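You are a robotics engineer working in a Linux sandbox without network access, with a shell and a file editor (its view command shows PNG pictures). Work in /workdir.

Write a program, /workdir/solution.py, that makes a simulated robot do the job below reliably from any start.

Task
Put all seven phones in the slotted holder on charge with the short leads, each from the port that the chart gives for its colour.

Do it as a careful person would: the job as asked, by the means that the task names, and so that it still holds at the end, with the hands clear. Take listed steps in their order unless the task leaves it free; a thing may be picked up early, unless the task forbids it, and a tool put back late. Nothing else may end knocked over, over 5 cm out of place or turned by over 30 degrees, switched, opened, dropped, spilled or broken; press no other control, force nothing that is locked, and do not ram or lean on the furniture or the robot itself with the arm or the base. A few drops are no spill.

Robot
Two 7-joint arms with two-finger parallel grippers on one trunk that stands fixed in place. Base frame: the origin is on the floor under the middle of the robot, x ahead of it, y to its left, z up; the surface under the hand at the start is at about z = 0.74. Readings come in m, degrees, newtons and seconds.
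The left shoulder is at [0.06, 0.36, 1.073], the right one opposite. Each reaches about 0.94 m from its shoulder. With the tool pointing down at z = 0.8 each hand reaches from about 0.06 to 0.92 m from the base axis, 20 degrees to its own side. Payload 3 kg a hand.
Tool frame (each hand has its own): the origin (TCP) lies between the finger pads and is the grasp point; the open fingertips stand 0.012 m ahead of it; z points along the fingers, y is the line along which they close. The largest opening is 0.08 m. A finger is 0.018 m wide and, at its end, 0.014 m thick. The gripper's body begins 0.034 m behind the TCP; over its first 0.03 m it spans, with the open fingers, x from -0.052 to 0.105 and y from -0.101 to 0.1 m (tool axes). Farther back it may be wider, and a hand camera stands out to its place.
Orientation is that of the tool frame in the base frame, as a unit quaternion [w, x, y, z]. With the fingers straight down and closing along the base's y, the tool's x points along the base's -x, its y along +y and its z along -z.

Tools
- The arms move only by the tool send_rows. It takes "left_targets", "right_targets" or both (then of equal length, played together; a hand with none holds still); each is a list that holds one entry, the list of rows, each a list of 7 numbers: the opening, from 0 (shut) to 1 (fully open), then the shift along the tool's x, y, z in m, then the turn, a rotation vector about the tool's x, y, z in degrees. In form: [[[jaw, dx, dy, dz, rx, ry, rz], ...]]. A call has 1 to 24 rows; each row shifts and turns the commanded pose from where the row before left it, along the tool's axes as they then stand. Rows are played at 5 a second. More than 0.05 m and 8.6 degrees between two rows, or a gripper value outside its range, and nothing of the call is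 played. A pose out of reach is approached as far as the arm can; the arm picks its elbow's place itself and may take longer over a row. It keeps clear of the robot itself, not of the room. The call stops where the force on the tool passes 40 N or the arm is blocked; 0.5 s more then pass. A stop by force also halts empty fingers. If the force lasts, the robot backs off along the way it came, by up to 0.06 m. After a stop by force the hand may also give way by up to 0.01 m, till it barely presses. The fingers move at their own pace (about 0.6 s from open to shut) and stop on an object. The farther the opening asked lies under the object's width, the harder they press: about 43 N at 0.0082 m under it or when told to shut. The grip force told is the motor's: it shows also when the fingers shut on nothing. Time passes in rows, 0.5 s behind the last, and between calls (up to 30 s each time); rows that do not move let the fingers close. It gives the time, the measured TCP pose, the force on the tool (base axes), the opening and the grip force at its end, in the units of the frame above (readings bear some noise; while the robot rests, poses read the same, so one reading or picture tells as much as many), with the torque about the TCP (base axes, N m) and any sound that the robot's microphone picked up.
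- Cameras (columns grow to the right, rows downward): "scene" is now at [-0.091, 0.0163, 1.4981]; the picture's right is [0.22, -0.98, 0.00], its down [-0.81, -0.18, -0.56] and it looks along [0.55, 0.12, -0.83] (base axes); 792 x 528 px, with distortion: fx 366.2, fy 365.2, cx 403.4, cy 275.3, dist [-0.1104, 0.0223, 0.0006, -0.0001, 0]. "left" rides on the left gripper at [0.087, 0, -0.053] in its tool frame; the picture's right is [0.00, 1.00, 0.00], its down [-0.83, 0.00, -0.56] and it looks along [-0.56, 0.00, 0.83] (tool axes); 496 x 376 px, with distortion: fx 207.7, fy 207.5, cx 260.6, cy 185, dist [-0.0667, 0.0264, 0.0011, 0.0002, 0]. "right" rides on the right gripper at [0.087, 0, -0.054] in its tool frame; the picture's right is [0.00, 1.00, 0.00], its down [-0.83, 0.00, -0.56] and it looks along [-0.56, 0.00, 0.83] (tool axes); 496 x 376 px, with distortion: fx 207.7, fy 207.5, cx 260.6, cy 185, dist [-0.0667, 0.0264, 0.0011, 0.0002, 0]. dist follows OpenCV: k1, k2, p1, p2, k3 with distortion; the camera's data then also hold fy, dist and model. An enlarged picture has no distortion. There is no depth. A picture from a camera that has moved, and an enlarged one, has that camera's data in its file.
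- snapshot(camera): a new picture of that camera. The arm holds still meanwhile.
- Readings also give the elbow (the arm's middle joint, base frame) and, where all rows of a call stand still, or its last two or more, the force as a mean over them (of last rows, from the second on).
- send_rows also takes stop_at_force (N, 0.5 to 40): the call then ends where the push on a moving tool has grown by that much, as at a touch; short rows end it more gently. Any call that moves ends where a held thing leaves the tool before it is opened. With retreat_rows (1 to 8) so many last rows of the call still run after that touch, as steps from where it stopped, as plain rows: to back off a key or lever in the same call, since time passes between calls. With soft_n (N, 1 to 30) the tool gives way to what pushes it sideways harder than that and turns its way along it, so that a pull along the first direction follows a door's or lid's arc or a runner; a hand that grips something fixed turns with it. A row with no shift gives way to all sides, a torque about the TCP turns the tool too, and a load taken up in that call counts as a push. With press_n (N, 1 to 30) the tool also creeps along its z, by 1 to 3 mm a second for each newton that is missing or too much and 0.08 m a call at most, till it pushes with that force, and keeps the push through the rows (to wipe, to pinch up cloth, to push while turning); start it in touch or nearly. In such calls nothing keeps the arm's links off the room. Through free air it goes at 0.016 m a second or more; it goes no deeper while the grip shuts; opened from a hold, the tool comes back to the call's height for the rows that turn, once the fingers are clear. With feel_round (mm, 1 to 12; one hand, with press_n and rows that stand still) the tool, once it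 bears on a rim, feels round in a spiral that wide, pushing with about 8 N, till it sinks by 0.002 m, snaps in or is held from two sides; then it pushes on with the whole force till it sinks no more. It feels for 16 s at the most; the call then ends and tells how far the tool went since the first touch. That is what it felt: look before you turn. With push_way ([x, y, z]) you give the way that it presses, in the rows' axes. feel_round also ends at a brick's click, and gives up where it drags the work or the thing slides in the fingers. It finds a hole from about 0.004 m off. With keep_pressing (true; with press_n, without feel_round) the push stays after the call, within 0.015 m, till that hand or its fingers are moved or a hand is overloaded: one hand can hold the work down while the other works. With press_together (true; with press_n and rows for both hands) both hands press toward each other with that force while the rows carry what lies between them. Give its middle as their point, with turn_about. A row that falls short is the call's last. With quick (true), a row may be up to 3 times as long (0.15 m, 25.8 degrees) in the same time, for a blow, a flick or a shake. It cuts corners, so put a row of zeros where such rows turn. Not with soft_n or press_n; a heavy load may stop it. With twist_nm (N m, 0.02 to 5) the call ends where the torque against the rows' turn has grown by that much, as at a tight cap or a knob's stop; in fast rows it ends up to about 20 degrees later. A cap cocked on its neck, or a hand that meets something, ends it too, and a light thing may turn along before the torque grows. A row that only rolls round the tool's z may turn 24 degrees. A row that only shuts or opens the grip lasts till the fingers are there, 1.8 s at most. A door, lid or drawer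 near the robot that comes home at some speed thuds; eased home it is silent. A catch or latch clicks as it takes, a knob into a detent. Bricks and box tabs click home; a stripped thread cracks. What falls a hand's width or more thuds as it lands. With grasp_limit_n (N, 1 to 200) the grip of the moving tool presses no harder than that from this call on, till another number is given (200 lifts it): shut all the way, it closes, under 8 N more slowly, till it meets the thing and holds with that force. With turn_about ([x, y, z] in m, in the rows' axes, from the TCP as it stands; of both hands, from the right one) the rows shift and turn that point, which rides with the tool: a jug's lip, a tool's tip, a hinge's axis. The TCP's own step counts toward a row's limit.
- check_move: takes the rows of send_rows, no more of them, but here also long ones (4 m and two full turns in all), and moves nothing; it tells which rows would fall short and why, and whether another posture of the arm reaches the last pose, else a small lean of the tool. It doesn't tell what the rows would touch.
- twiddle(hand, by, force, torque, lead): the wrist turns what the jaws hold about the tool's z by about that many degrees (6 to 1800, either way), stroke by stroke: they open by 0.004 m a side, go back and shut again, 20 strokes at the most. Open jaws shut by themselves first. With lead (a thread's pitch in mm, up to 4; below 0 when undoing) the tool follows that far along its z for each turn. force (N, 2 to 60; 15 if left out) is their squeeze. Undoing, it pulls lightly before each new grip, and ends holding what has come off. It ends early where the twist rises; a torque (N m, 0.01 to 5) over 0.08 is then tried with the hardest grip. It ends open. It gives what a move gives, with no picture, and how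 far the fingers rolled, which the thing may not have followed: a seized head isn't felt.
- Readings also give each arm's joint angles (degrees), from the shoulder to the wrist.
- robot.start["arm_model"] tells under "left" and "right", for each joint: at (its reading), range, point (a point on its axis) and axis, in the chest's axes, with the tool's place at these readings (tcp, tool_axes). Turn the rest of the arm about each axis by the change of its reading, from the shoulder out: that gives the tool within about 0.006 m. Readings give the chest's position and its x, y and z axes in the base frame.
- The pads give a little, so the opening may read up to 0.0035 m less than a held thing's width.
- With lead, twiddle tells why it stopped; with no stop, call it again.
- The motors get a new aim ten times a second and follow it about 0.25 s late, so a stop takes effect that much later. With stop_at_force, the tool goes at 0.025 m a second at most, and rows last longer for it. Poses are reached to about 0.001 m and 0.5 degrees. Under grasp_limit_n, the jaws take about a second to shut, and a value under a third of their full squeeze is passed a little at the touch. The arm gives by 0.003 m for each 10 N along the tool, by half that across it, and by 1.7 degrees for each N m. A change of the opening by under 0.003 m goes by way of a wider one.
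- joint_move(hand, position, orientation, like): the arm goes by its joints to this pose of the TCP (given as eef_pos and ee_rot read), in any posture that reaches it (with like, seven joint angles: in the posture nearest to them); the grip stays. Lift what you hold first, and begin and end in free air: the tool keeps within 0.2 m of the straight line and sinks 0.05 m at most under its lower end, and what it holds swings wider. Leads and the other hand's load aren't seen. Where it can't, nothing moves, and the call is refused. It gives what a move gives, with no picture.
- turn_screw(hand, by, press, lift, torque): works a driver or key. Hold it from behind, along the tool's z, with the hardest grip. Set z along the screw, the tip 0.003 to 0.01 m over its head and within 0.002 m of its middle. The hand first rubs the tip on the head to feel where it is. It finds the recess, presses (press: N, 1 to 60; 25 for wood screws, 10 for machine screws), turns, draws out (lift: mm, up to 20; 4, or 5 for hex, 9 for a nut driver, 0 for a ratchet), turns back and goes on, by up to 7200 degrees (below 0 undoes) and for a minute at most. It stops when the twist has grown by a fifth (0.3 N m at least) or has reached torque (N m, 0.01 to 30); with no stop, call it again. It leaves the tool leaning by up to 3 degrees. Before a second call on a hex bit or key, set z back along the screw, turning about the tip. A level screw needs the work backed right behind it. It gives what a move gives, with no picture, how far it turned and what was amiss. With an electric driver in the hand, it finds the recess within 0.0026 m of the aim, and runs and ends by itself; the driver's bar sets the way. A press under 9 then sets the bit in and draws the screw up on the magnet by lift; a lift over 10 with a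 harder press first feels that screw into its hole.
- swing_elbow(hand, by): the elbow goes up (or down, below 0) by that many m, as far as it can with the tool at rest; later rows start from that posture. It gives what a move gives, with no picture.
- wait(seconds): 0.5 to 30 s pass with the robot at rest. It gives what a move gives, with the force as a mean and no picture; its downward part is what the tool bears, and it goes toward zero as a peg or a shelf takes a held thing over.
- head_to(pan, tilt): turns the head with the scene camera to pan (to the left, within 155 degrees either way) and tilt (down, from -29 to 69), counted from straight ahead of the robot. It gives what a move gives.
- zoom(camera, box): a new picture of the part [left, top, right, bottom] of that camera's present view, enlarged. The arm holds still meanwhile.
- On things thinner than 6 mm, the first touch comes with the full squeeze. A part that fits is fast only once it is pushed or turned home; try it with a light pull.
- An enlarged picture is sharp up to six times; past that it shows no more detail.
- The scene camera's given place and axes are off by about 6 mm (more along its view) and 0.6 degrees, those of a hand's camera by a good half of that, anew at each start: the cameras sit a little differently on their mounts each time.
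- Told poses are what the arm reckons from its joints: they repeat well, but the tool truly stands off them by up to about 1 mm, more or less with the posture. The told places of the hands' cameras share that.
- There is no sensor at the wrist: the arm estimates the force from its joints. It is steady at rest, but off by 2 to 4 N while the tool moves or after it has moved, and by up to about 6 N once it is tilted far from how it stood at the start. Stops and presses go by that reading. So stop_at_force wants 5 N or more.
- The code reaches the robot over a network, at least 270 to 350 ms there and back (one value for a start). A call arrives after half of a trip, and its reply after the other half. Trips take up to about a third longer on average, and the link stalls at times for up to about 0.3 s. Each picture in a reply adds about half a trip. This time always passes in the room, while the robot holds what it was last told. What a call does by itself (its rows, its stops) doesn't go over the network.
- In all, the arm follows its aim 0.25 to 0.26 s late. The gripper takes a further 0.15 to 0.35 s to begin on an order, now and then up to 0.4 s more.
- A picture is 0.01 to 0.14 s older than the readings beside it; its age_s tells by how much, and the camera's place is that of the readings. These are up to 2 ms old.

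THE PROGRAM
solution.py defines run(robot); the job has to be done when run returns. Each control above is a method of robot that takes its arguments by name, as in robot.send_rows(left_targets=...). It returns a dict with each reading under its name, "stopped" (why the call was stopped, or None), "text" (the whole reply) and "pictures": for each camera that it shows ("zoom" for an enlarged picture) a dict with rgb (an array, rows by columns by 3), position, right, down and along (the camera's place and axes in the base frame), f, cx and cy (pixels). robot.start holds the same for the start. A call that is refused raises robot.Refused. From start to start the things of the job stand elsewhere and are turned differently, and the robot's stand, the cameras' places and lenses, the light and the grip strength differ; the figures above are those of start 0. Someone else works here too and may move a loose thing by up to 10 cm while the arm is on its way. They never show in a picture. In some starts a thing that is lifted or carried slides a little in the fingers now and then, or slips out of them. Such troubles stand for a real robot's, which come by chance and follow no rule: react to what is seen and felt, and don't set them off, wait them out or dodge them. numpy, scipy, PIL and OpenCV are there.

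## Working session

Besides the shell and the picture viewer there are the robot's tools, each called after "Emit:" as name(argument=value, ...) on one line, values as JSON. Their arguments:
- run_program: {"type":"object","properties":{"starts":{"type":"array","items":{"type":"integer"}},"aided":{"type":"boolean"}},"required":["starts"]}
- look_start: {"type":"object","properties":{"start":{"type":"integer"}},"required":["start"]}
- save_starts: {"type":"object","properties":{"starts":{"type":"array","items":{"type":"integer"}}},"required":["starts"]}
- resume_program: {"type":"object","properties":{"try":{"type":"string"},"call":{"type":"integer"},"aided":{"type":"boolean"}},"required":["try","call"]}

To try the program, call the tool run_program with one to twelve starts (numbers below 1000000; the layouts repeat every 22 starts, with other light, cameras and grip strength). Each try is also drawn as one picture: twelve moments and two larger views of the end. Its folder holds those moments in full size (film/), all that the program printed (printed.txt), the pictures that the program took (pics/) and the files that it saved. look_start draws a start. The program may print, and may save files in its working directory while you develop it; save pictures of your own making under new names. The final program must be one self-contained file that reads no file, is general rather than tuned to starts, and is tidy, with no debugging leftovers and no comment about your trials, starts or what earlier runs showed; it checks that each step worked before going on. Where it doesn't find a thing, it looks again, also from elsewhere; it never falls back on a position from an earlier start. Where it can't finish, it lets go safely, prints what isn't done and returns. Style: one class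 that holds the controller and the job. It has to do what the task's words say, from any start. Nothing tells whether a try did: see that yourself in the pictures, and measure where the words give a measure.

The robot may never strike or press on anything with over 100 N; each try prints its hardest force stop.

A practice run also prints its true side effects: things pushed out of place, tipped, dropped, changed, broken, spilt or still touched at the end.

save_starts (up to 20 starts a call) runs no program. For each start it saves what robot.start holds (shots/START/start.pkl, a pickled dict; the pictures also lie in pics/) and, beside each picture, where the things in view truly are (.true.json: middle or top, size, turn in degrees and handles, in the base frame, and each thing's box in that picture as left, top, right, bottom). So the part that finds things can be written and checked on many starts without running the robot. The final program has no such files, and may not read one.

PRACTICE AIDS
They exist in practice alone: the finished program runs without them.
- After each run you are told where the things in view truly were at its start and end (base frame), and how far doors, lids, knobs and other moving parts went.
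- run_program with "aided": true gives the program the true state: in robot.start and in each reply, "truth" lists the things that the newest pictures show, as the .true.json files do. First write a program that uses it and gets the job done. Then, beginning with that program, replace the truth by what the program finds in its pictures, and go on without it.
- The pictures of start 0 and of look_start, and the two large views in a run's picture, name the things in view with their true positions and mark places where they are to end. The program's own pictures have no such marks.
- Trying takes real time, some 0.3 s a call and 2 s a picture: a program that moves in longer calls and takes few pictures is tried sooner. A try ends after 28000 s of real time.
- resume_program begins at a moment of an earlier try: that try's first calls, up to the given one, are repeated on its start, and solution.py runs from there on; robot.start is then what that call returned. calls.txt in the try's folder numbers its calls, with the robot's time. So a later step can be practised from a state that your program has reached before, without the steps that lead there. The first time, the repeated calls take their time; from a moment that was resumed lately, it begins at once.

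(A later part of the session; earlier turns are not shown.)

```bash
cd /workdir && cat mk.sh && wc -l src/*.py dev.py && cat src/a_head.py
```

```text
#!/bin/bash
cd /workdir; cat src/*.py > main.py; cat main.py $@ > solution.py; python3 -m py_compile solution.py && wc -l solution.py
  209 src/a_head.py
  321 src/b_plug.py
  278 src/c_robot.py
  214 src/d_station.py
  466 src/e_leads.py
    4 src/z_run.py
   52 dev.py
 1544 total
"""Puts the seven phones on charge, lead by lead.

The plugs lie flat but go in upright. So one hand lifts a lead by one end, the
other takes the plug that hangs below, and then they change roles. Both plugs
are then held by their flats from behind and are pushed home one after the other.
Lengths are in metres, angles in degrees, poses are 4 x 4 matrices.
A plug's frame lies at its shoulder: z to the tip, x across its width.
The station's frame lies at the middle port: x to the phones, y to port 1.
"""
import functools
import itertools

import cv2
import numpy as np
from scipy.optimize import least_squares, linear_sum_assignment
from scipy.spatial.transform import Rotation

X, Y, Z = np.eye(3)
HANDS = ("left", "right")
SIDE = {"left": 1, "right": -1}
OTHER = {"left": "right", "right": "left"}
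DOWN = np.diag([-1.0, 1.0, -1.0])
FULL_OPENING = 0.08
FINGER_TIP = 0.012
FINGER_HALF = 0.009
FINGER_THICK = 0.014
LEAN = 49
GRIP_FRONT = -0.0102
TABLE_HEIGHT = 0.74
POSTURES = np.array([[15, 10, 5, 130, 0, 50, 20], [40, 10, -12, 130, 12, 50, 20], [-10, 10, 22, 130, -12, 50, 20],
                     [65, 10, -30, 130, 25, 50, 20], [-45, 75, 77, 128, -132, 70, 97], [-20, 65, 70, 115, -115, 65, 85],
                     [115, -70, -105, 140, -135, 60, 90]])

COUNT = 7
PITCH = 0.038
SOCKET_ROW = np.array([0.066, 0.0, 0.0782])
MAT_LEVEL = -0.0616
STATION_BOXES = np.array([((-0.033, 0.021), (-0.141, 0.141), (-0.07, 0.0)),
                          ((-0.017, 0.007), (-0.162, 0.162), (-0.07, MAT_LEVEL + 0.006)),
                          ((0.02, 0.115), (-0.145, 0.145), (-0.07, -0.005)),
                          ((0.031, 0.103), (-0.124, 0.124), (-0.07, SOCKET_ROW[2]))])
PORT_HALF = (0.0062, 0.0025)
SOCKET_HALF = (0.0043, 0.0015)
PLUGS = {
    "wide": {"width": 0.016, "thick": 0.008, "length": 0.022, "shell": (0.012, 0.0045, 0.009)},
    "slim": {"width": 0.012, "thick": 0.0065, "length": 0.020, "shell": (0.0084, 0.0026, 0.0065)},
}
OTHER_END = {"wide": "slim", "slim": "wide"}
RELIEF = 0.007
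PLAN_HEIGHT = 0.003
CABLE_RADIUS = 0.002
COLOURS = {
    "red": (190, 45, 40), "orange": (225, 120, 35), "yellow": (225, 195, 45),
    "green": (55, 145, 70), "purple": (110, 60, 170), "white": (225, 225, 220),
    "black": (40, 40, 42),
}


def pose(position=(0, 0, 0), axes=np.eye(3)):
    matrix = np.eye(4)
    matrix[:3, :3], matrix[:3, 3] = axes, position
    return matrix


def inverse(matrix):
    return pose(-matrix[:3, :3].T @ matrix[:3, 3], matrix[:3, :3].T)


def unit(vector):
    return np.asarray(vector, float) / np.linalg.norm(vector)


def turn(axis, degrees):
    return Rotation.from_rotvec(unit(axis) * np.radians(degrees)).as_matrix()


def axes_of(z, y):
    """Right-handed axes with the given z, and y as near to the given one as can be."""
    z = unit(z)
    y = unit(y - z * np.dot(y, z))
    return np.stack([np.cross(y, z), y, z], axis=1)


def shifted(matrix, shift):
    return pose(shift) @ matrix


def nudge(change):
    """The pose of a shift and a rotation vector (radians), given as six numbers."""
    return pose(change[:3], cv2.Rodrigues(np.asarray(change[3:], float))[0])


def carry(matrix, points):
    return np.asarray(points, float) @ matrix[:3, :3].T + matrix[:3, 3]


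def rotation_between(a, b):
    return Rotation.from_matrix(a[:3, :3].T @ b[:3, :3]).as_rotvec()


def gap(a, b):
    """Distance and angle between two poses."""
    return np.linalg.norm(a[:3, 3] - b[:3, 3]), np.degrees(np.linalg.norm(rotation_between(a, b)))


def between(a, b, share):
    axes = a[:3, :3] @ cv2.Rodrigues(rotation_between(a, b) * share)[0]
    return pose(a[:3, 3] + (b[:3, 3] - a[:3, 3]) * share, axes)


def steps_between(a, b, step, swing):
    distance, angle = gap(a, b)
    return max(1, int(np.ceil(max(distance / step, angle / swing))))


def routes(a, b):
    """Ways for a hand between two poses: straight, upright in between, and the long way round."""
    (ax, ay), (bx, by) = a[:2, 1], b[:2, 1]
    swing = np.degrees(np.arctan2(ax * by - ay * bx, ax * bx + ay * by))
    yield [b]
    for total in (swing, swing - np.copysign(360, swing)):
        yield [pose(between(a, b, share)[:3, 3], turn(Z, total * share) @ axes_of(-Z, a[:3, 1]))
               for share in (1 / 3, 2 / 3)] + [b]


def camera_pose(picture):
    return pose(picture["position"], axes_of(picture["along"], np.asarray(picture["down"])))


def project(view, points):
    local = carry(inverse(view["pose"]), points)
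    return local[..., :2] / np.maximum(local[..., 2:], 1e-3) * view["f"] + view["centre"]


def rays(view, pixels):
    flat = (np.asarray(pixels, float) - view["centre"]) / view["f"]
    return np.concatenate([flat, np.ones_like(flat[..., :1])], axis=-1) @ view["pose"][:3, :3].T


def sample(image, pixels, outside=None):
    """The image's values at a grid of pixel positions."""
    pixels = np.asarray(pixels, np.float32)
    border = cv2.BORDER_REPLICATE if outside is None else cv2.BORDER_CONSTANT
    return cv2.remap(image, pixels[..., 0], pixels[..., 1], cv2.INTER_LINEAR,
                     borderMode=border, borderValue=outside or 0)


def in_picture(view, pixels, margin=0):
    size = np.array(view["rgb"].shape[1::-1])
    return ((pixels >= margin) & (pixels <= size - 1 - margin)).all(axis=-1)


def disc(radius):
    size = 2 * int(round(radius)) + 1
    return cv2.getStructuringElement(cv2.MORPH_ELLIPSE, (size, size))


def box_corners(half_x, half_y, low, high):
    return np.array(list(itertools.product((-half_x, half_x), (-half_y, half_y), (low, high))))


def grid(plane, xs, ys):
    """Points of a plane: rows along its x, columns along its y."""
    xs, ys = np.meshgrid(xs, ys, indexing="ij")
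    return carry(plane, np.stack([xs, ys, np.zeros_like(xs)], axis=-1))


def span(half, step):
    count = int(round(half / step))
    return np.arange(-count, count + 1) * step


def peak(scores):
    """Row and column of the highest score, to a fraction of a cell."""
    row, column = np.unravel_index(scores.argmax(), scores.shape)

    def fraction(line, at):
        if not 0 < at < len(line) - 1:
            return at
        before, top, after = line[at - 1:at + 2]
        return at + 0.5 * (before - after) / min(before - 2 * top + after, -1e-9)
    return np.array([fraction(scores[:, column], row), fraction(scores[row], column)])


def slot_match(patch, half, step, rim):
    """How well a dark slot with a lighter rim fits at each cell of a rectified patch."""
    inside = [np.clip((size - abs(span(size + rim, step))) / (2 * step) + 0.5, 0, 1) for size in half]
    template = (1 - np.outer(*inside)).astype(np.float32)
    margins = [(size // 2, size // 2) for size in template.shape]
    return cv2.matchTemplate(np.pad(patch, margins, "edge"), template, cv2.TM_CCOEFF_NORMED)


def colour_costs(colours):
    """Unlikeness of RGB samples to each named colour, whatever the brightness."""
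    def features(rgb):
        rgb = np.log(np.asarray(rgb, float) + 12)
        level = rgb.mean(axis=-1, keepdims=True)
        return np.concatenate([rgb - level, 0.6 * level], axis=-1)
    seen, known = features(colours), features(list(COLOURS.values()))
    seen = seen - seen.mean(axis=0) + known.mean(axis=0)
    return np.linalg.norm(seen[:, None] - known[None], axis=2)


def name_colours(colours):
    """One name each for seven RGB samples, and the worst unlikeness."""
    costs = colour_costs(colours)
    rows, columns = linear_sum_assignment(costs)
    return [list(COLOURS)[column] for column in columns], costs[rows, columns].max()
```

```bash
cd /workdir && cat src/e_leads.py
```

```text
    # Picking a lead from the mat

    def mat(self):
        return self.station @ pose(Z * MAT_LEVEL)

    def plug_look(self, camera, points, margin, hanging=False):
        """A picture with the maps that plugs are found in; hanging plugs turn their shaded sides to the camera."""
        view = self.look(camera, points, margin)
        view["white"] = (greyness if hanging else whiteness)(view["rgb"])
        if hanging:
            view["shade"] = np.log(balanced(view["rgb"]).mean(axis=2) + 0.05)
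        view["covers"] = []
        for hand in HANDS:
            for middle, half in zip(*(part[5:] for part in hand_boxes(self.width(hand)))):
                finger = carry(self.tool(hand), middle + box_corners(*half[:2], -half[2], half[2]) * 1.1)
                local = carry(inverse(view["pose"]), [finger.mean(axis=0), np.atleast_2d(points)[0]])
                if local[0, 2] > 0.04 and np.linalg.norm(local[0]) < np.linalg.norm(local[1]):
                    view["covers"].append(finger)
        return view

    def survey(self):
        """All plugs that rest on the table, as seen from the head, each with its view."""
        for hand in HANDS:
            self.rest(hand)
        plugs = []
        for side in (1, -1):
            xs, ys = np.arange(-0.29, 0.02, 0.001), span(0.17, 0.001) + side * 0.14
            view = self.plug_look("scene", grid(self.mat(), [-0.27, -0.01], ys[[15, -15]]).reshape(-1, 3), 0)
            plugs += [(*plug, view) for plug in find_plugs(view, self.mat(), xs, ys, PLUGS)]
        keep("survey", [self.wide_look()] + list({id(p[3]): p[3] for p in plugs}.values()), [p[:3] for p in distinct(plugs)])  # DBG
        return [found for found in distinct(plugs, 0) if found[0] > 0.55]

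    @staticmethod
    def section(plug, kind):
        """The width and the height of a resting plug."""
        return abs(axes_of(plug[:3, 2], Z)[:, :2].T @ plug[:3, :2]) @ [PLUGS[kind]["width"], PLUGS[kind]["thick"]]

    def crowding(self, view, plug, kind):
        """How much other leads take up of the fingertips' places beside a plug, 0 to 1."""
        level = pose([*middle_of(plug, kind)[:2], self.mat()[2, 3] + PLAN_HEIGHT], axes_of(Z, plug[:3, 2]))
        beside = self.section(plug, kind)[0] / 2 + np.arange(0.001, 0.0175, 0.0005)
        spots = project(view, grid(level, np.r_[-beside, beside], span(0.01, 0.001)))
        _, outline = hull_of(view, carry(plug, np.vstack(plug_parts(kind)[::2])))
        own = ((spots[..., None, :] - outline) * outward(outline)[0]).sum(axis=3).max(axis=2) < 2
        return min(1.0, 8 * np.mean((sample(view["white"], spots, 0) > 0.4) & ~own))

    def pick_pose(self, plug, kind):
        """A grip from above, the camera on the side of the plug's tip."""
        middle = middle_of(plug, kind)
        low = max(middle[2] - self.section(plug, kind)[1] / 2, self.mat()[2, 3] + 0.001)
        return pose([*middle[:2], low + FINGER_TIP], axes_of(-Z, np.cross(plug[:3, 2], Z)))

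    def pick_path(self, hand, plug, kind):
        """From a look straight down on a plug to the grip and up again."""
        axes = axes_of(Z, plug[:3, 2]) @ turn(X, -12) @ axes_of(-Z, -Y)
        grasp = self.pick_pose(plug, kind)
        return [self.viewpoint(hand, middle_of(plug, kind), axes, 0.17), grasp, shifted(grasp, Z * 0.12)]

    def hardship(self, found):
        """How hard a sighted plug is to pick up, whichever hand does it."""
        share, kind, plug, view = found
        failures = sum(gap(plug, other)[0] < 0.01 for other in self.tried)
        x = carry(inverse(self.station), plug[:3, 3])[0]
        return 0.8 * self.crowding(view, plug, kind) + 5 * max(0, 0.85 - share) + 0.5 * failures + 2 * x

    def choose_pick(self, port):
        """The hand, the plug and the path with which the next lead is best begun."""
        shares = {(hand, kind): self.share_cost(port, hand, kind) for hand in HANDS for kind in PLUGS}
        options = [(self.hardship(found) + shares[hand, found[1]], hand, *found[1:3])
                   for found in self.survey() for hand in HANDS]
        best = (np.inf,)
        for cost, hand, kind, plug in sorted(options, key=lambda option: option[0]):
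            path = self.pick_path(hand, plug, kind)
            if cost + 0.4 < best[0] and self.clearance(path[1], 0.026) > 0.005:
                for hold in self.hold_poses(hand, inverse(path[1]) @ plug):
                    strain = self.posture_for(hand, path + [hold])[0]
                    if strain < 1 and cost + max(strain, 0.4) < best[0]:
                        best = (cost + max(strain, 0.4), hand, kind, plug, path + [hold])
        if len(best) == 1:
            raise RuntimeError("no free lead was found")
        log("choose %.2f" % best[0], {k[0][0] + k[1][0]: round(v, 2) for k, v in shares.items()})  # DBG
        return best[1:]

    def pick(self, hand, kind, plug, path):
        """Picks up the plug that was seen at this pose."""
        self.tried.append(plug)
        log("pick", hand, kind, self.local(plug))  # DBG
        self.jump(hand, *path)
        if not 0.045 < self.opening[hand] < 0.055:
            self.grip(hand, 0.05)
        middle = middle_of(plug, kind)
        top = self.plug_look(hand, middle, 0.035)
        plane = pose([*middle[:2], self.mat()[2, 3]], self.station[:3, :3])
        near = [found for found in find_plugs(top, plane, span(0.04, 0.001), span(0.04, 0.001), [kind])
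                if np.linalg.norm((middle_of(found[2], kind) - middle)[:2]) < 0.012
                and found[2][:3, 2] @ plug[:3, 2] > 0.7]
        if not near:
            keep("lost", [top], plug, kind)  # DBG
            raise RuntimeError(f"the {kind} plug is not where it was seen")
        plug = near[0][2]
        self.go(hand, shifted(self.pick_pose(plug, kind), Z * 0.035))
        plug, share = self.fit_resting([top, self.plug_look(hand, middle_of(plug, kind), 0.025)], plug, kind)
        log("  fit %.2f top %.2f" % (share, near[0][0]), self.local(plug), "crowd %.2f" % self.crowding(top, plug, kind))  # DBG
        keep("pick", [top], plug, kind)  # DBG
        grasp, opening = self.pick_pose(plug, kind), self.section(plug, kind)[0] + 0.007
        if share < 0.45 or self.clearance(grasp, opening) < 0.002:
            raise RuntimeError(f"the {kind} plug cannot be taken where it lies")
        self.opening[hand] = opening
        self.go(hand, shifted(grasp, Z * 0.025), shifted(grasp, Z * 0.01), step=0.01)
        self.travel({hand: [grasp]}, step=0.004, stop_at_force=7)
        self.grip(hand, 0)
        log("  gripped", self.width(hand), (self.tool(hand) - grasp)[:3, 3] * 1000, self.state["stopped"])  # DBG
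        across = Y if self.width(hand) > PLUGS[kind]["thick"] + 0.002 else Z
        plug = pose(carry(inverse(self.tool(hand)), plug[:3, 3]), axes_of(X, np.cross(X, across)))
        self.held[hand] = {"kind": kind, "plug": plug, "ready": False}
        self.go(hand, shifted(self.aim[hand], Z * 0.12), step=0.03)
        self.check_grips()

    @staticmethod
    def fit_resting(views, plug, kind):
        """The best fit to a plug's outlines, from guesses at several rolls and heights."""
        fits = []
        for roll, lift in itertools.product((0, 45, 90, 135), (0, 0.005, 0.011)):
            sight = unit(views[0]["pose"][:3, 3] - plug[:3, 3])
            guess = shifted(plug, sight * lift) @ pose(axes=turn(Z, roll))
            fits.append(fit_plug(views, guess, kind, (0.005, 0.005, 0.005, 15, 15, 30)))
        return max(fits, key=lambda fit: fit[1])

    def holding(self, hand):
        """Whether the opening of the fingers fits the plug that they should hold."""
        size = PLUGS[self.held[hand]["kind"]]
        most = size["thick"] + 0.0005 if self.held[hand]["ready"] else np.hypot(size["width"], size["thick"])
        return size["thick"] - 0.0016 < self.width(hand) < most

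    def check_grips(self):
        for hand, load in self.held.items():
            if not self.holding(hand):
                raise RuntimeError(f"the {load['kind']} plug is not in the fingers ({self.width(hand)} m)")

    # Taking a plug that hangs

    def spot(self, taker):
        """The point in front of the charger where a plug is hung for this hand."""
        return carry(self.mat(), [-0.135, -0.7 * self.station[1, 3] - 0.03 * SIDE[taker], 0.065])

    def stance(self, hand, point, heading, lean, back=0.0, up=0.0):
        """A tool pose that stands off a point. Heading 0 faces the phones, 90 faces the other hand."""
        facing = self.station[:3, :3] @ turn(Z, -SIDE[hand] * heading)
        return pose(point + facing @ [-back, 0, up], facing @ turn(Y, -lean) @ DOWN)

    def hold_poses(self, hand, plug):
        """Upright tool poses that hang the far end of a lead at the spot, its flats to the phones and away.

        The held plug is given in the tool's frame.
        """
        plug = pose(axes=DOWN) @ plug
        out, rise = unit(-plug[:3, 2] * [1, 1, 0]), -plug[2, 2]
        bend = turn(np.cross(Z, out), 90 + np.degrees(np.arcsin(rise)))
        width = bend @ plug[:3, 0]
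        end = plug[:3, 3] + out * (0.068 - 0.013 * rise) - Z * (0.336 - 0.05 * rise)
        yaw = 90 - np.degrees(np.arctan2(width[1], width[0]))
        spins = [self.station[:3, :3] @ turn(Z, yaw + half) for half in (0, 180)]
        return [pose(self.spot(OTHER[hand]) - spin @ end, spin @ DOWN) for spin in spins if (spin @ out)[1] * SIDE[hand] < 0.5]

    def hang(self, hand):
        """Lifts the held lead until its far end hangs at the spot."""
        holds = self.hold_poses(hand, self.held[hand]["plug"])
        hold = min(holds, key=lambda hold: self.strain(hand, self.joints(hand), [hold]))
        self.bring(hand, hold)
        self.check_grips()

    def lookout(self, hand):
        """Where a hand looks at the plug that hangs for it."""
        return self.stance(hand, self.spot(hand), 90, 25, 0.12, 0.125)

    def measure_hanging(self, hand, kind):
        """The pose of the plug that hangs still near the spot, its -x side to the hand; None if there is none."""
        spot, before = self.spot(hand), pose()
        for attempt in range(6):
            self.state = self.robot.wait(seconds=1.5 if attempt else 3)
            self.check_grips()
            views = [self.plug_look(camera, spot, 0.065, True) for camera in (OTHER[hand], "scene", hand)]
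            plug, share = find_hanging(views, spot, kind)
            if plug[1, 0] * SIDE[hand] > 0:
                plug = plug @ pose(axes=turn(Z, 180))
            log("  hang", hand, kind, "%.2f" % share, np.round(fit_plug(views, plug, kind, (0.001,) * 6, 0.0012) and np.array(fit_plug.last[0]) * 100), (middle_of(plug, kind) - spot) * 1000, "tilt", np.degrees(plug[:2, 2]).round(), "twist %.0f" % np.degrees(np.arcsin(plug[0, 0])))  # DBG
            keep("hang", views, plug, kind, spot)  # DBG
            truth(self, middle_of(plug, kind))  # DBG
            distance, angle = gap(plug, before)
            if distance < 0.003 and angle < 15 and share > 0.6 - 0.03 * attempt:
                return plug
            before = plug
        return None

    def take_hanging(self, hand):
        """Takes the plug that hangs from the other hand by its flats.

        The fingers turn a slightly twisted plug as they close. The hand leans far enough to miss the cable.
        """
        holder = OTHER[hand]
        kind = OTHER_END[self.held[holder]["kind"]]
        path = [self.lookout(hand), self.stance(hand, self.spot(hand), 90, LEAN, 0.008, 0.015), self.side_by_side(hand)]
        self.opening[hand] = 0.036
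        if self.strain(hand, self.joints(hand), path) > 0.7 or gap(self.aim[hand], path[0])[0] > 0.01:
            self.jump(hand, *path)
        for attempt in range(4):
            plug = self.measure_hanging(hand, kind)
            if plug is None:
                break
            twist = np.degrees(np.arcsin(unit(plug[:3, 0] * [1, 1, 0]) @ self.station[:3, 0])) * SIDE[hand]
            kink = np.degrees(np.arcsin(plug[2, 0]))
            grip = rear_grip(np.clip(LEAN + np.clip(kink, -1, 18) - kink, LEAN - 20, 90))
            grasp = plug @ pose(axes=turn(Z, np.clip(twist, -14, 14))) @ grip
            way = [shifted(grasp, Z * 0.01 - plug[:3, 0] * 0.035), grasp]
            room = min(map(self.headroom, way))
            if abs(twist) < 40 + 8 * attempt and room > 0.004 and self.strain(hand, self.joints(hand), way) < 0.95:
                self.go(hand, way[0], swing=6)
                self.go(hand, grasp, step=0.012)
                self.grip(hand, 0)
                log("  taken", self.width(hand), "kink %.0f" % kink)  # DBG
                self.held[hand] = {"kind": kind, "plug": inverse(grip), "ready": fit_to_insert(inverse(grip))}
                self.check_grips()
                return
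            place = self.spot(hand) + Z * np.clip(kink - 18, 0, 40) * 0.0015 + [-0.008 * attempt, 0, 0.008 * attempt]
            move = pose(place, turn(Z, -twist)) @ pose(-middle_of(plug, kind))
            goals = [between(self.aim[holder], move @ self.aim[holder], share) for share in (1, 0.6, 0.3, 0)]
            goal = min(goals, key=lambda goal: max(0.9, self.strain(holder, self.joints(holder), [goal])))
            log("  shift holder", gap(goal, self.aim[holder]), round(room, 3))  # DBG
            self.go(holder, shifted(goal, Z * 0.015), goal, step=0.01, swing=5)
        self.rest(hand)
        self.lay_down(holder)
        raise RuntimeError(f"the hanging {kind} plug could not be taken")

    def side_by_side(self, hand):
        return self.stance(hand, self.spot(hand), 90, 20, 0.13, 0.15)

    def turn_over(self, hand):
        """Turns the lead upside down between the hands; this hand lets its end hang."""
        holder = OTHER[hand]
        low = self.stance(hand, self.spot(hand), 90, LEAN, 0.01, 0.035)
        hold, = self.hold_poses(holder, self.held[holder]["plug"])
        self.carry_both({hand: [self.side_by_side(hand), low], holder: [self.side_by_side(holder), hold]})
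        if not self.holding(holder):
            raise RuntimeError(f"the {self.held[holder]['kind']} plug slipped out")
        self.let_go(hand, 0.036)
        self.go(hand, shifted(low @ pose(-Z * 0.04), Y * 0.04 * SIDE[hand]), self.lookout(hand))

    def let_go(self, hand, opening):
        self.held.pop(hand, None)
        self.grip(hand, opening)

    def lay_down(self, hand):
        """Lays the held lead out on the mat."""
        self.hang(hand)
        across = self.station[:3, 1] * SIDE[hand]
        low = pose(carry(self.mat(), [-0.19, 0.17 * SIDE[hand], 0.04]), self.aim[hand][:3, :3])
        self.go(hand, shifted(self.aim[hand], -0.08 * across - X * 0.05), low, step=0.03)
        self.let_go(hand, 0.036)
        self.go(hand, shifted(low, Z * 0.12))

    # Plugging in

    def slot(self, port, kind):
        return self.ports()[port] if kind == "wide" else self.targets[port]

    def way_in(self, hand, port, kind, plug=None):
        """Tool poses that bring a plug from the front into its slot; the hand leans over on the way."""
        grip = rear_grip() if plug is None else inverse(plug)
        seated = pose(self.slot(port, kind), self.station[:3, :3] @ axes_of(-Z, -Y)) @ grip
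        shifts = {"wide": ([-0.06, 0, 0.06], [-0.02, 0, 0.026], [0, 0, 0.018]),
                  "slim": ([-0.09, 0, 0.07], [-0.02, 0, 0.035], [0, 0, 0.016])}[kind]
        far, near, above = (shifted(seated, self.station[:3, :3] @ shift) for shift in shifts)
        return [self.stance(hand, far[:3, 3], 0, 5, 0.03, 0.04), far, near, above, seated]

    def escort(self, hand, port):
        """Where a hand holds the wide plug while the other one plugs in the slim one."""
        return self.stance(hand, self.targets[port] + self.station[:3, :3] @ [-0.12, 0, 0.11], 90, 20, 0.19)

    def onlooker(self, hand, port, kind):
        """Where a hand sees the flats of the plug that the other one has brought before its slot."""
        far = self.way_in(hand, port, kind)[1]
        return self.stance(hand, far[:3, 3] + self.station[:3, :3] @ [-0.04, 0, 0.075], 90, 20, 0.19)

    def inspect(self, hand):
        """Measures how a plug sits in the fingers, with the other hand's camera."""
        self.check_grips()
        load = self.held[hand]
        guess = self.tool(hand) @ load["plug"]
        view = self.plug_look(OTHER[hand], middle_of(guess, load["kind"]), 0.03, True)
        plug, share = find_held(view, guess, load["kind"])
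        log("  inspect", hand, load["kind"], "%.2f" % share, (middle_of(plug, load["kind"]) - middle_of(guess, load["kind"])) * 1000, "tilt %.0f" % np.degrees(plug[0, 2]))  # DBG
        truth(self, middle_of(guess, load["kind"]))  # DBG
        keep("inspect", [view], plug, load["kind"], guess)  # DBG
        if share > 0.5:
            load["plug"] = inverse(self.tool(hand)) @ plug
            load["ready"] = fit_to_insert(load["plug"])
        if not load["ready"]:
            raise RuntimeError(f"the {load['kind']} plug has slid in the fingers")

    def slot_strain(self, hand, port, kind):
        return self.posture_for(hand, self.way_in(hand, port, kind)[1:])[0]

    def share_cost(self, port, hand, kind):
        """How awkward it is if this hand has this plug of a lead; crossed ends would twist it."""
        strains = self.slot_strain(hand, port, kind), self.slot_strain(OTHER[hand], port, OTHER_END[kind])
        crossed = (self.slot(port, kind) - self.slot(port, OTHER_END[kind]))[1] * SIDE[hand] < 0
        return 2 * max(*strains, 0.7) + 0.25 * crossed

    def back_out(self, hand):
        """Takes a hand from the slots back the way it came, and on to its side."""
        if hand in self.trail:
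            for stage in self.trail.pop(hand):
                if not self.glide(hand, *stage):
                    self.go(hand, stage[0])
            self.go(hand, shifted(self.aim[hand], [-0.02, 0.05 * SIDE[hand], 0.05]))

    def press_in(self, hand, above, seated):
        """Lowers a plug on its slot and feels for the hole if need be; tells whether it snapped in."""
        kind = self.held[hand]["kind"]
        keep("hover", [self.look(hand, seated[:3, 3] - Z * 0.012, 0.025), self.wide_look()])  # DBG
        truth(self, middle_of(self.tool(hand) @ self.held[hand]["plug"], kind))  # DBG
        self.travel({hand: [shifted(seated, Z * -0.004)]}, step=0.003, stop_at_force=8)
        log("  touch", hand, kind, (self.tool(hand) - seated)[:3, 3] * 1000, "snap" in self.state["text"])  # DBG
        if "snap" not in self.state["text"]:
            down = (self.tool(hand)[:3, :3].T @ -Z).tolist()
            self.send({hand: [self.row(hand, pose(), pose())] * 3}, press_n=15, feel_round=3.5, push_way=down)
            self.aim[hand] = self.tool(hand)
            log("  felt", (self.tool(hand) - seated)[:3, 3] * 1000, "snap" in self.state["text"], (self.state["stopped"] or "")[30:70])  # DBG
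        if "snap" in self.state["text"]:
            return True
        self.go(hand, above, step=0.01)
        return False

    def push_home(self, hand, port):
        """Pushes the held plug into its slot until it snaps in, and lets go of it."""
        load, other = self.held[hand], OTHER[hand]
        kind = load["kind"]
        front, far, near, above, seated = self.way_in(hand, port, kind, load["plug"])
        onlooker = self.onlooker(other, port, kind)
        if other in self.held:
            self.carry_both({hand: [self.side_by_side(hand), self.stance(hand, front[:3, 3], 45, 15)],
                             other: [self.side_by_side(other), onlooker]})
        else:
            self.jump(other, onlooker)
        self.bring(hand, front)
        self.trail[hand] = self.bring(hand, far, seated)
        for _ in range(3):
            self.inspect(hand)
            _, _, near, above, seated = self.way_in(hand, port, kind, load["plug"])
            escorted = {other: [self.escort(other, port)]} if other in self.held else {}
            self.go_both({hand: [near, above], **escorted}, step=0.03)
            self.check_grips()
            if self.press_in(hand, above, seated):
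                self.seated.add((port, kind))
                self.let_go(hand, 0.016)
                self.go(hand, self.aim[hand] @ pose(-Z * 0.04), shifted(far, Z * 0.01))
                self.back_out(hand)
                return
            self.go_both({hand: [near, far], other: [onlooker]}, step=0.03)
        load["ready"] = False
        raise RuntimeError(f"the {kind} plug did not go in")

    def take_out(self, port, kind):
        """Pulls a plug out of its slot, so that its lead can be begun anew."""
        hand = min(set(HANDS) - set(self.held), key=lambda hand: self.slot_strain(hand, port, kind))
        front, far, near, above, seated = self.way_in(hand, port, kind)
        if self.held:
            self.bring(OTHER[hand], self.escort(OTHER[hand], port), self.side_by_side(OTHER[hand]))
        self.opening[hand] = 0.02
        self.jump(hand, shifted(front, [-0.05, 0.05 * SIDE[hand], 0.06]), front)
        self.go(hand, front)
        self.trail[hand] = self.bring(hand, far, seated)
        self.go(hand, seated @ pose(-Z * 0.04))
        self.travel({hand: [seated]}, step=0.004, stop_at_force=12)
        self.grip(hand, 0)
        self.held[hand] = {"kind": kind, "plug": inverse(rear_grip()), "ready": True}
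        self.check_grips()
        self.go(hand, above, step=0.005)
        self.check_grips()
        self.seated.remove((port, kind))
        self.go(hand, near, far, step=0.02)
        self.back_out(hand)

    def slot_open(self, slot):
        """Whether the head sees the dark hole of a slot, with no plug in it."""
        view = self.look("scene", slot, 0.03)
        grey = view["rgb"].mean(axis=2, dtype=np.float32)
        hole = sample(grey, project(view, grid(pose(slot, self.station[:3, :3]), span(0.003, 0.0005), span(0.001, 0.0005))))
        return np.percentile(hole, 30) < 0.3 * np.percentile(grey, 90)

    def local(self, plug):  # DBG
        p = inverse(self.station) @ plug  # DBG
        return "[%.0f %.0f %.1f] head %.0f pitch %.0f roll %.0f" % (*(p[:2, 3] * 1000), (p[2, 3] - MAT_LEVEL) * 1000, np.degrees(np.arctan2(p[1, 2], p[0, 2])), np.degrees(np.arcsin(p[2, 2])), (np.degrees(np.arctan2(p[2, 0], p[2, 1])) + 90) % 180 - 90)  # DBG

    def wide_look(self):  # DBG
        return self.look("scene", [self.at(x, y, z) for x, z in ((-0.27, -0.06), (0.07, 0.2)) for y in (-0.25, 0.25)])  # DBG

    # The job

    def advance(self, port):
        """Does the next step that a port needs, going by what is plugged in and what the hands hold."""
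        seated = [kind for kind in PLUGS if (port, kind) in self.seated]
        ready = [hand for hand, load in self.held.items() if load["ready"]]
        log("step", port + 1, seated, {h[0]: (l["kind"], l["ready"]) for h, l in self.held.items()})  # DBG
        if seated and ready:
            self.push_home(ready[0], port)
        elif seated:
            self.take_out(port, seated[0])
        elif len(ready) == 2:
            self.push_home(min(ready, key=lambda hand: self.held[hand]["kind"]), port)
        elif len(self.held) == 2:
            hand = min(self.held, key=lambda hand: hand in ready)
            self.turn_over(hand)
            self.take_hanging(hand)
        elif self.held:
            holder, = self.held
            self.hang(holder)
            self.take_hanging(OTHER[holder])
        else:
            self.pick(*self.choose_pick(port))

    def recover(self):
        """After a failed step: forgets what slipped out and draws the hands back."""
        self.aim = {hand: self.tool(hand) for hand in HANDS}
        for hand in sorted(HANDS, key=lambda hand: self.aim[hand][2, 3]):
            if hand not in self.held or not self.holding(hand):
                self.let_go(hand, max(self.opening[hand], self.width(hand) + 0.012))
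            if self.aim[hand][2, 3] < self.station[2, 3] + 0.15:
                back = self.aim[hand] @ pose(-Z * 0.04)
                self.travel({hand: [back, shifted(back, [-0.02, 0, 0.05])]})
            self.back_out(hand)
        for hand in set(HANDS) - set(self.held):
            self.rest(hand)

    def connect(self, port):
        """Links a port with its phone; tells whether that worked."""
        troubles = 0
        while not all((port, kind) in self.seated for kind in PLUGS):
            try:
                if troubles % 1:
                    troubles += 0.5
                    self.recover()
                self.advance(port)
            except RuntimeError as trouble:
                log("TROUBLE", trouble)  # DBG
                keep("trouble", [self.wide_look()] + [self.look(h, self.tool(h)[:3, 3], 0.05) for h in HANDS])  # DBG
                troubles += 0.5
                if troubles > 3:
                    return False
        return True

    def run(self):
        for hand in HANDS:
            self.rest(hand)
        self.find_station()
        phones = self.phone_colours(self.calibrate())
        self.targets = [self.sockets[phones.index(colour)] for colour in self.read_chart()]
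        log(self.station[:3, 3] * 1000, "yaw %.2f" % np.degrees(self.station[1, 0]))  # DBG
        for port in range(COUNT):
            if port >= LAST: break  # DBG
            if not self.connect(port):
                print(f"Not done: port {port + 1}")
                break
        for hand in HANDS:
            self.rest(hand)
        keep("end", [self.wide_look()])  # DBG
```

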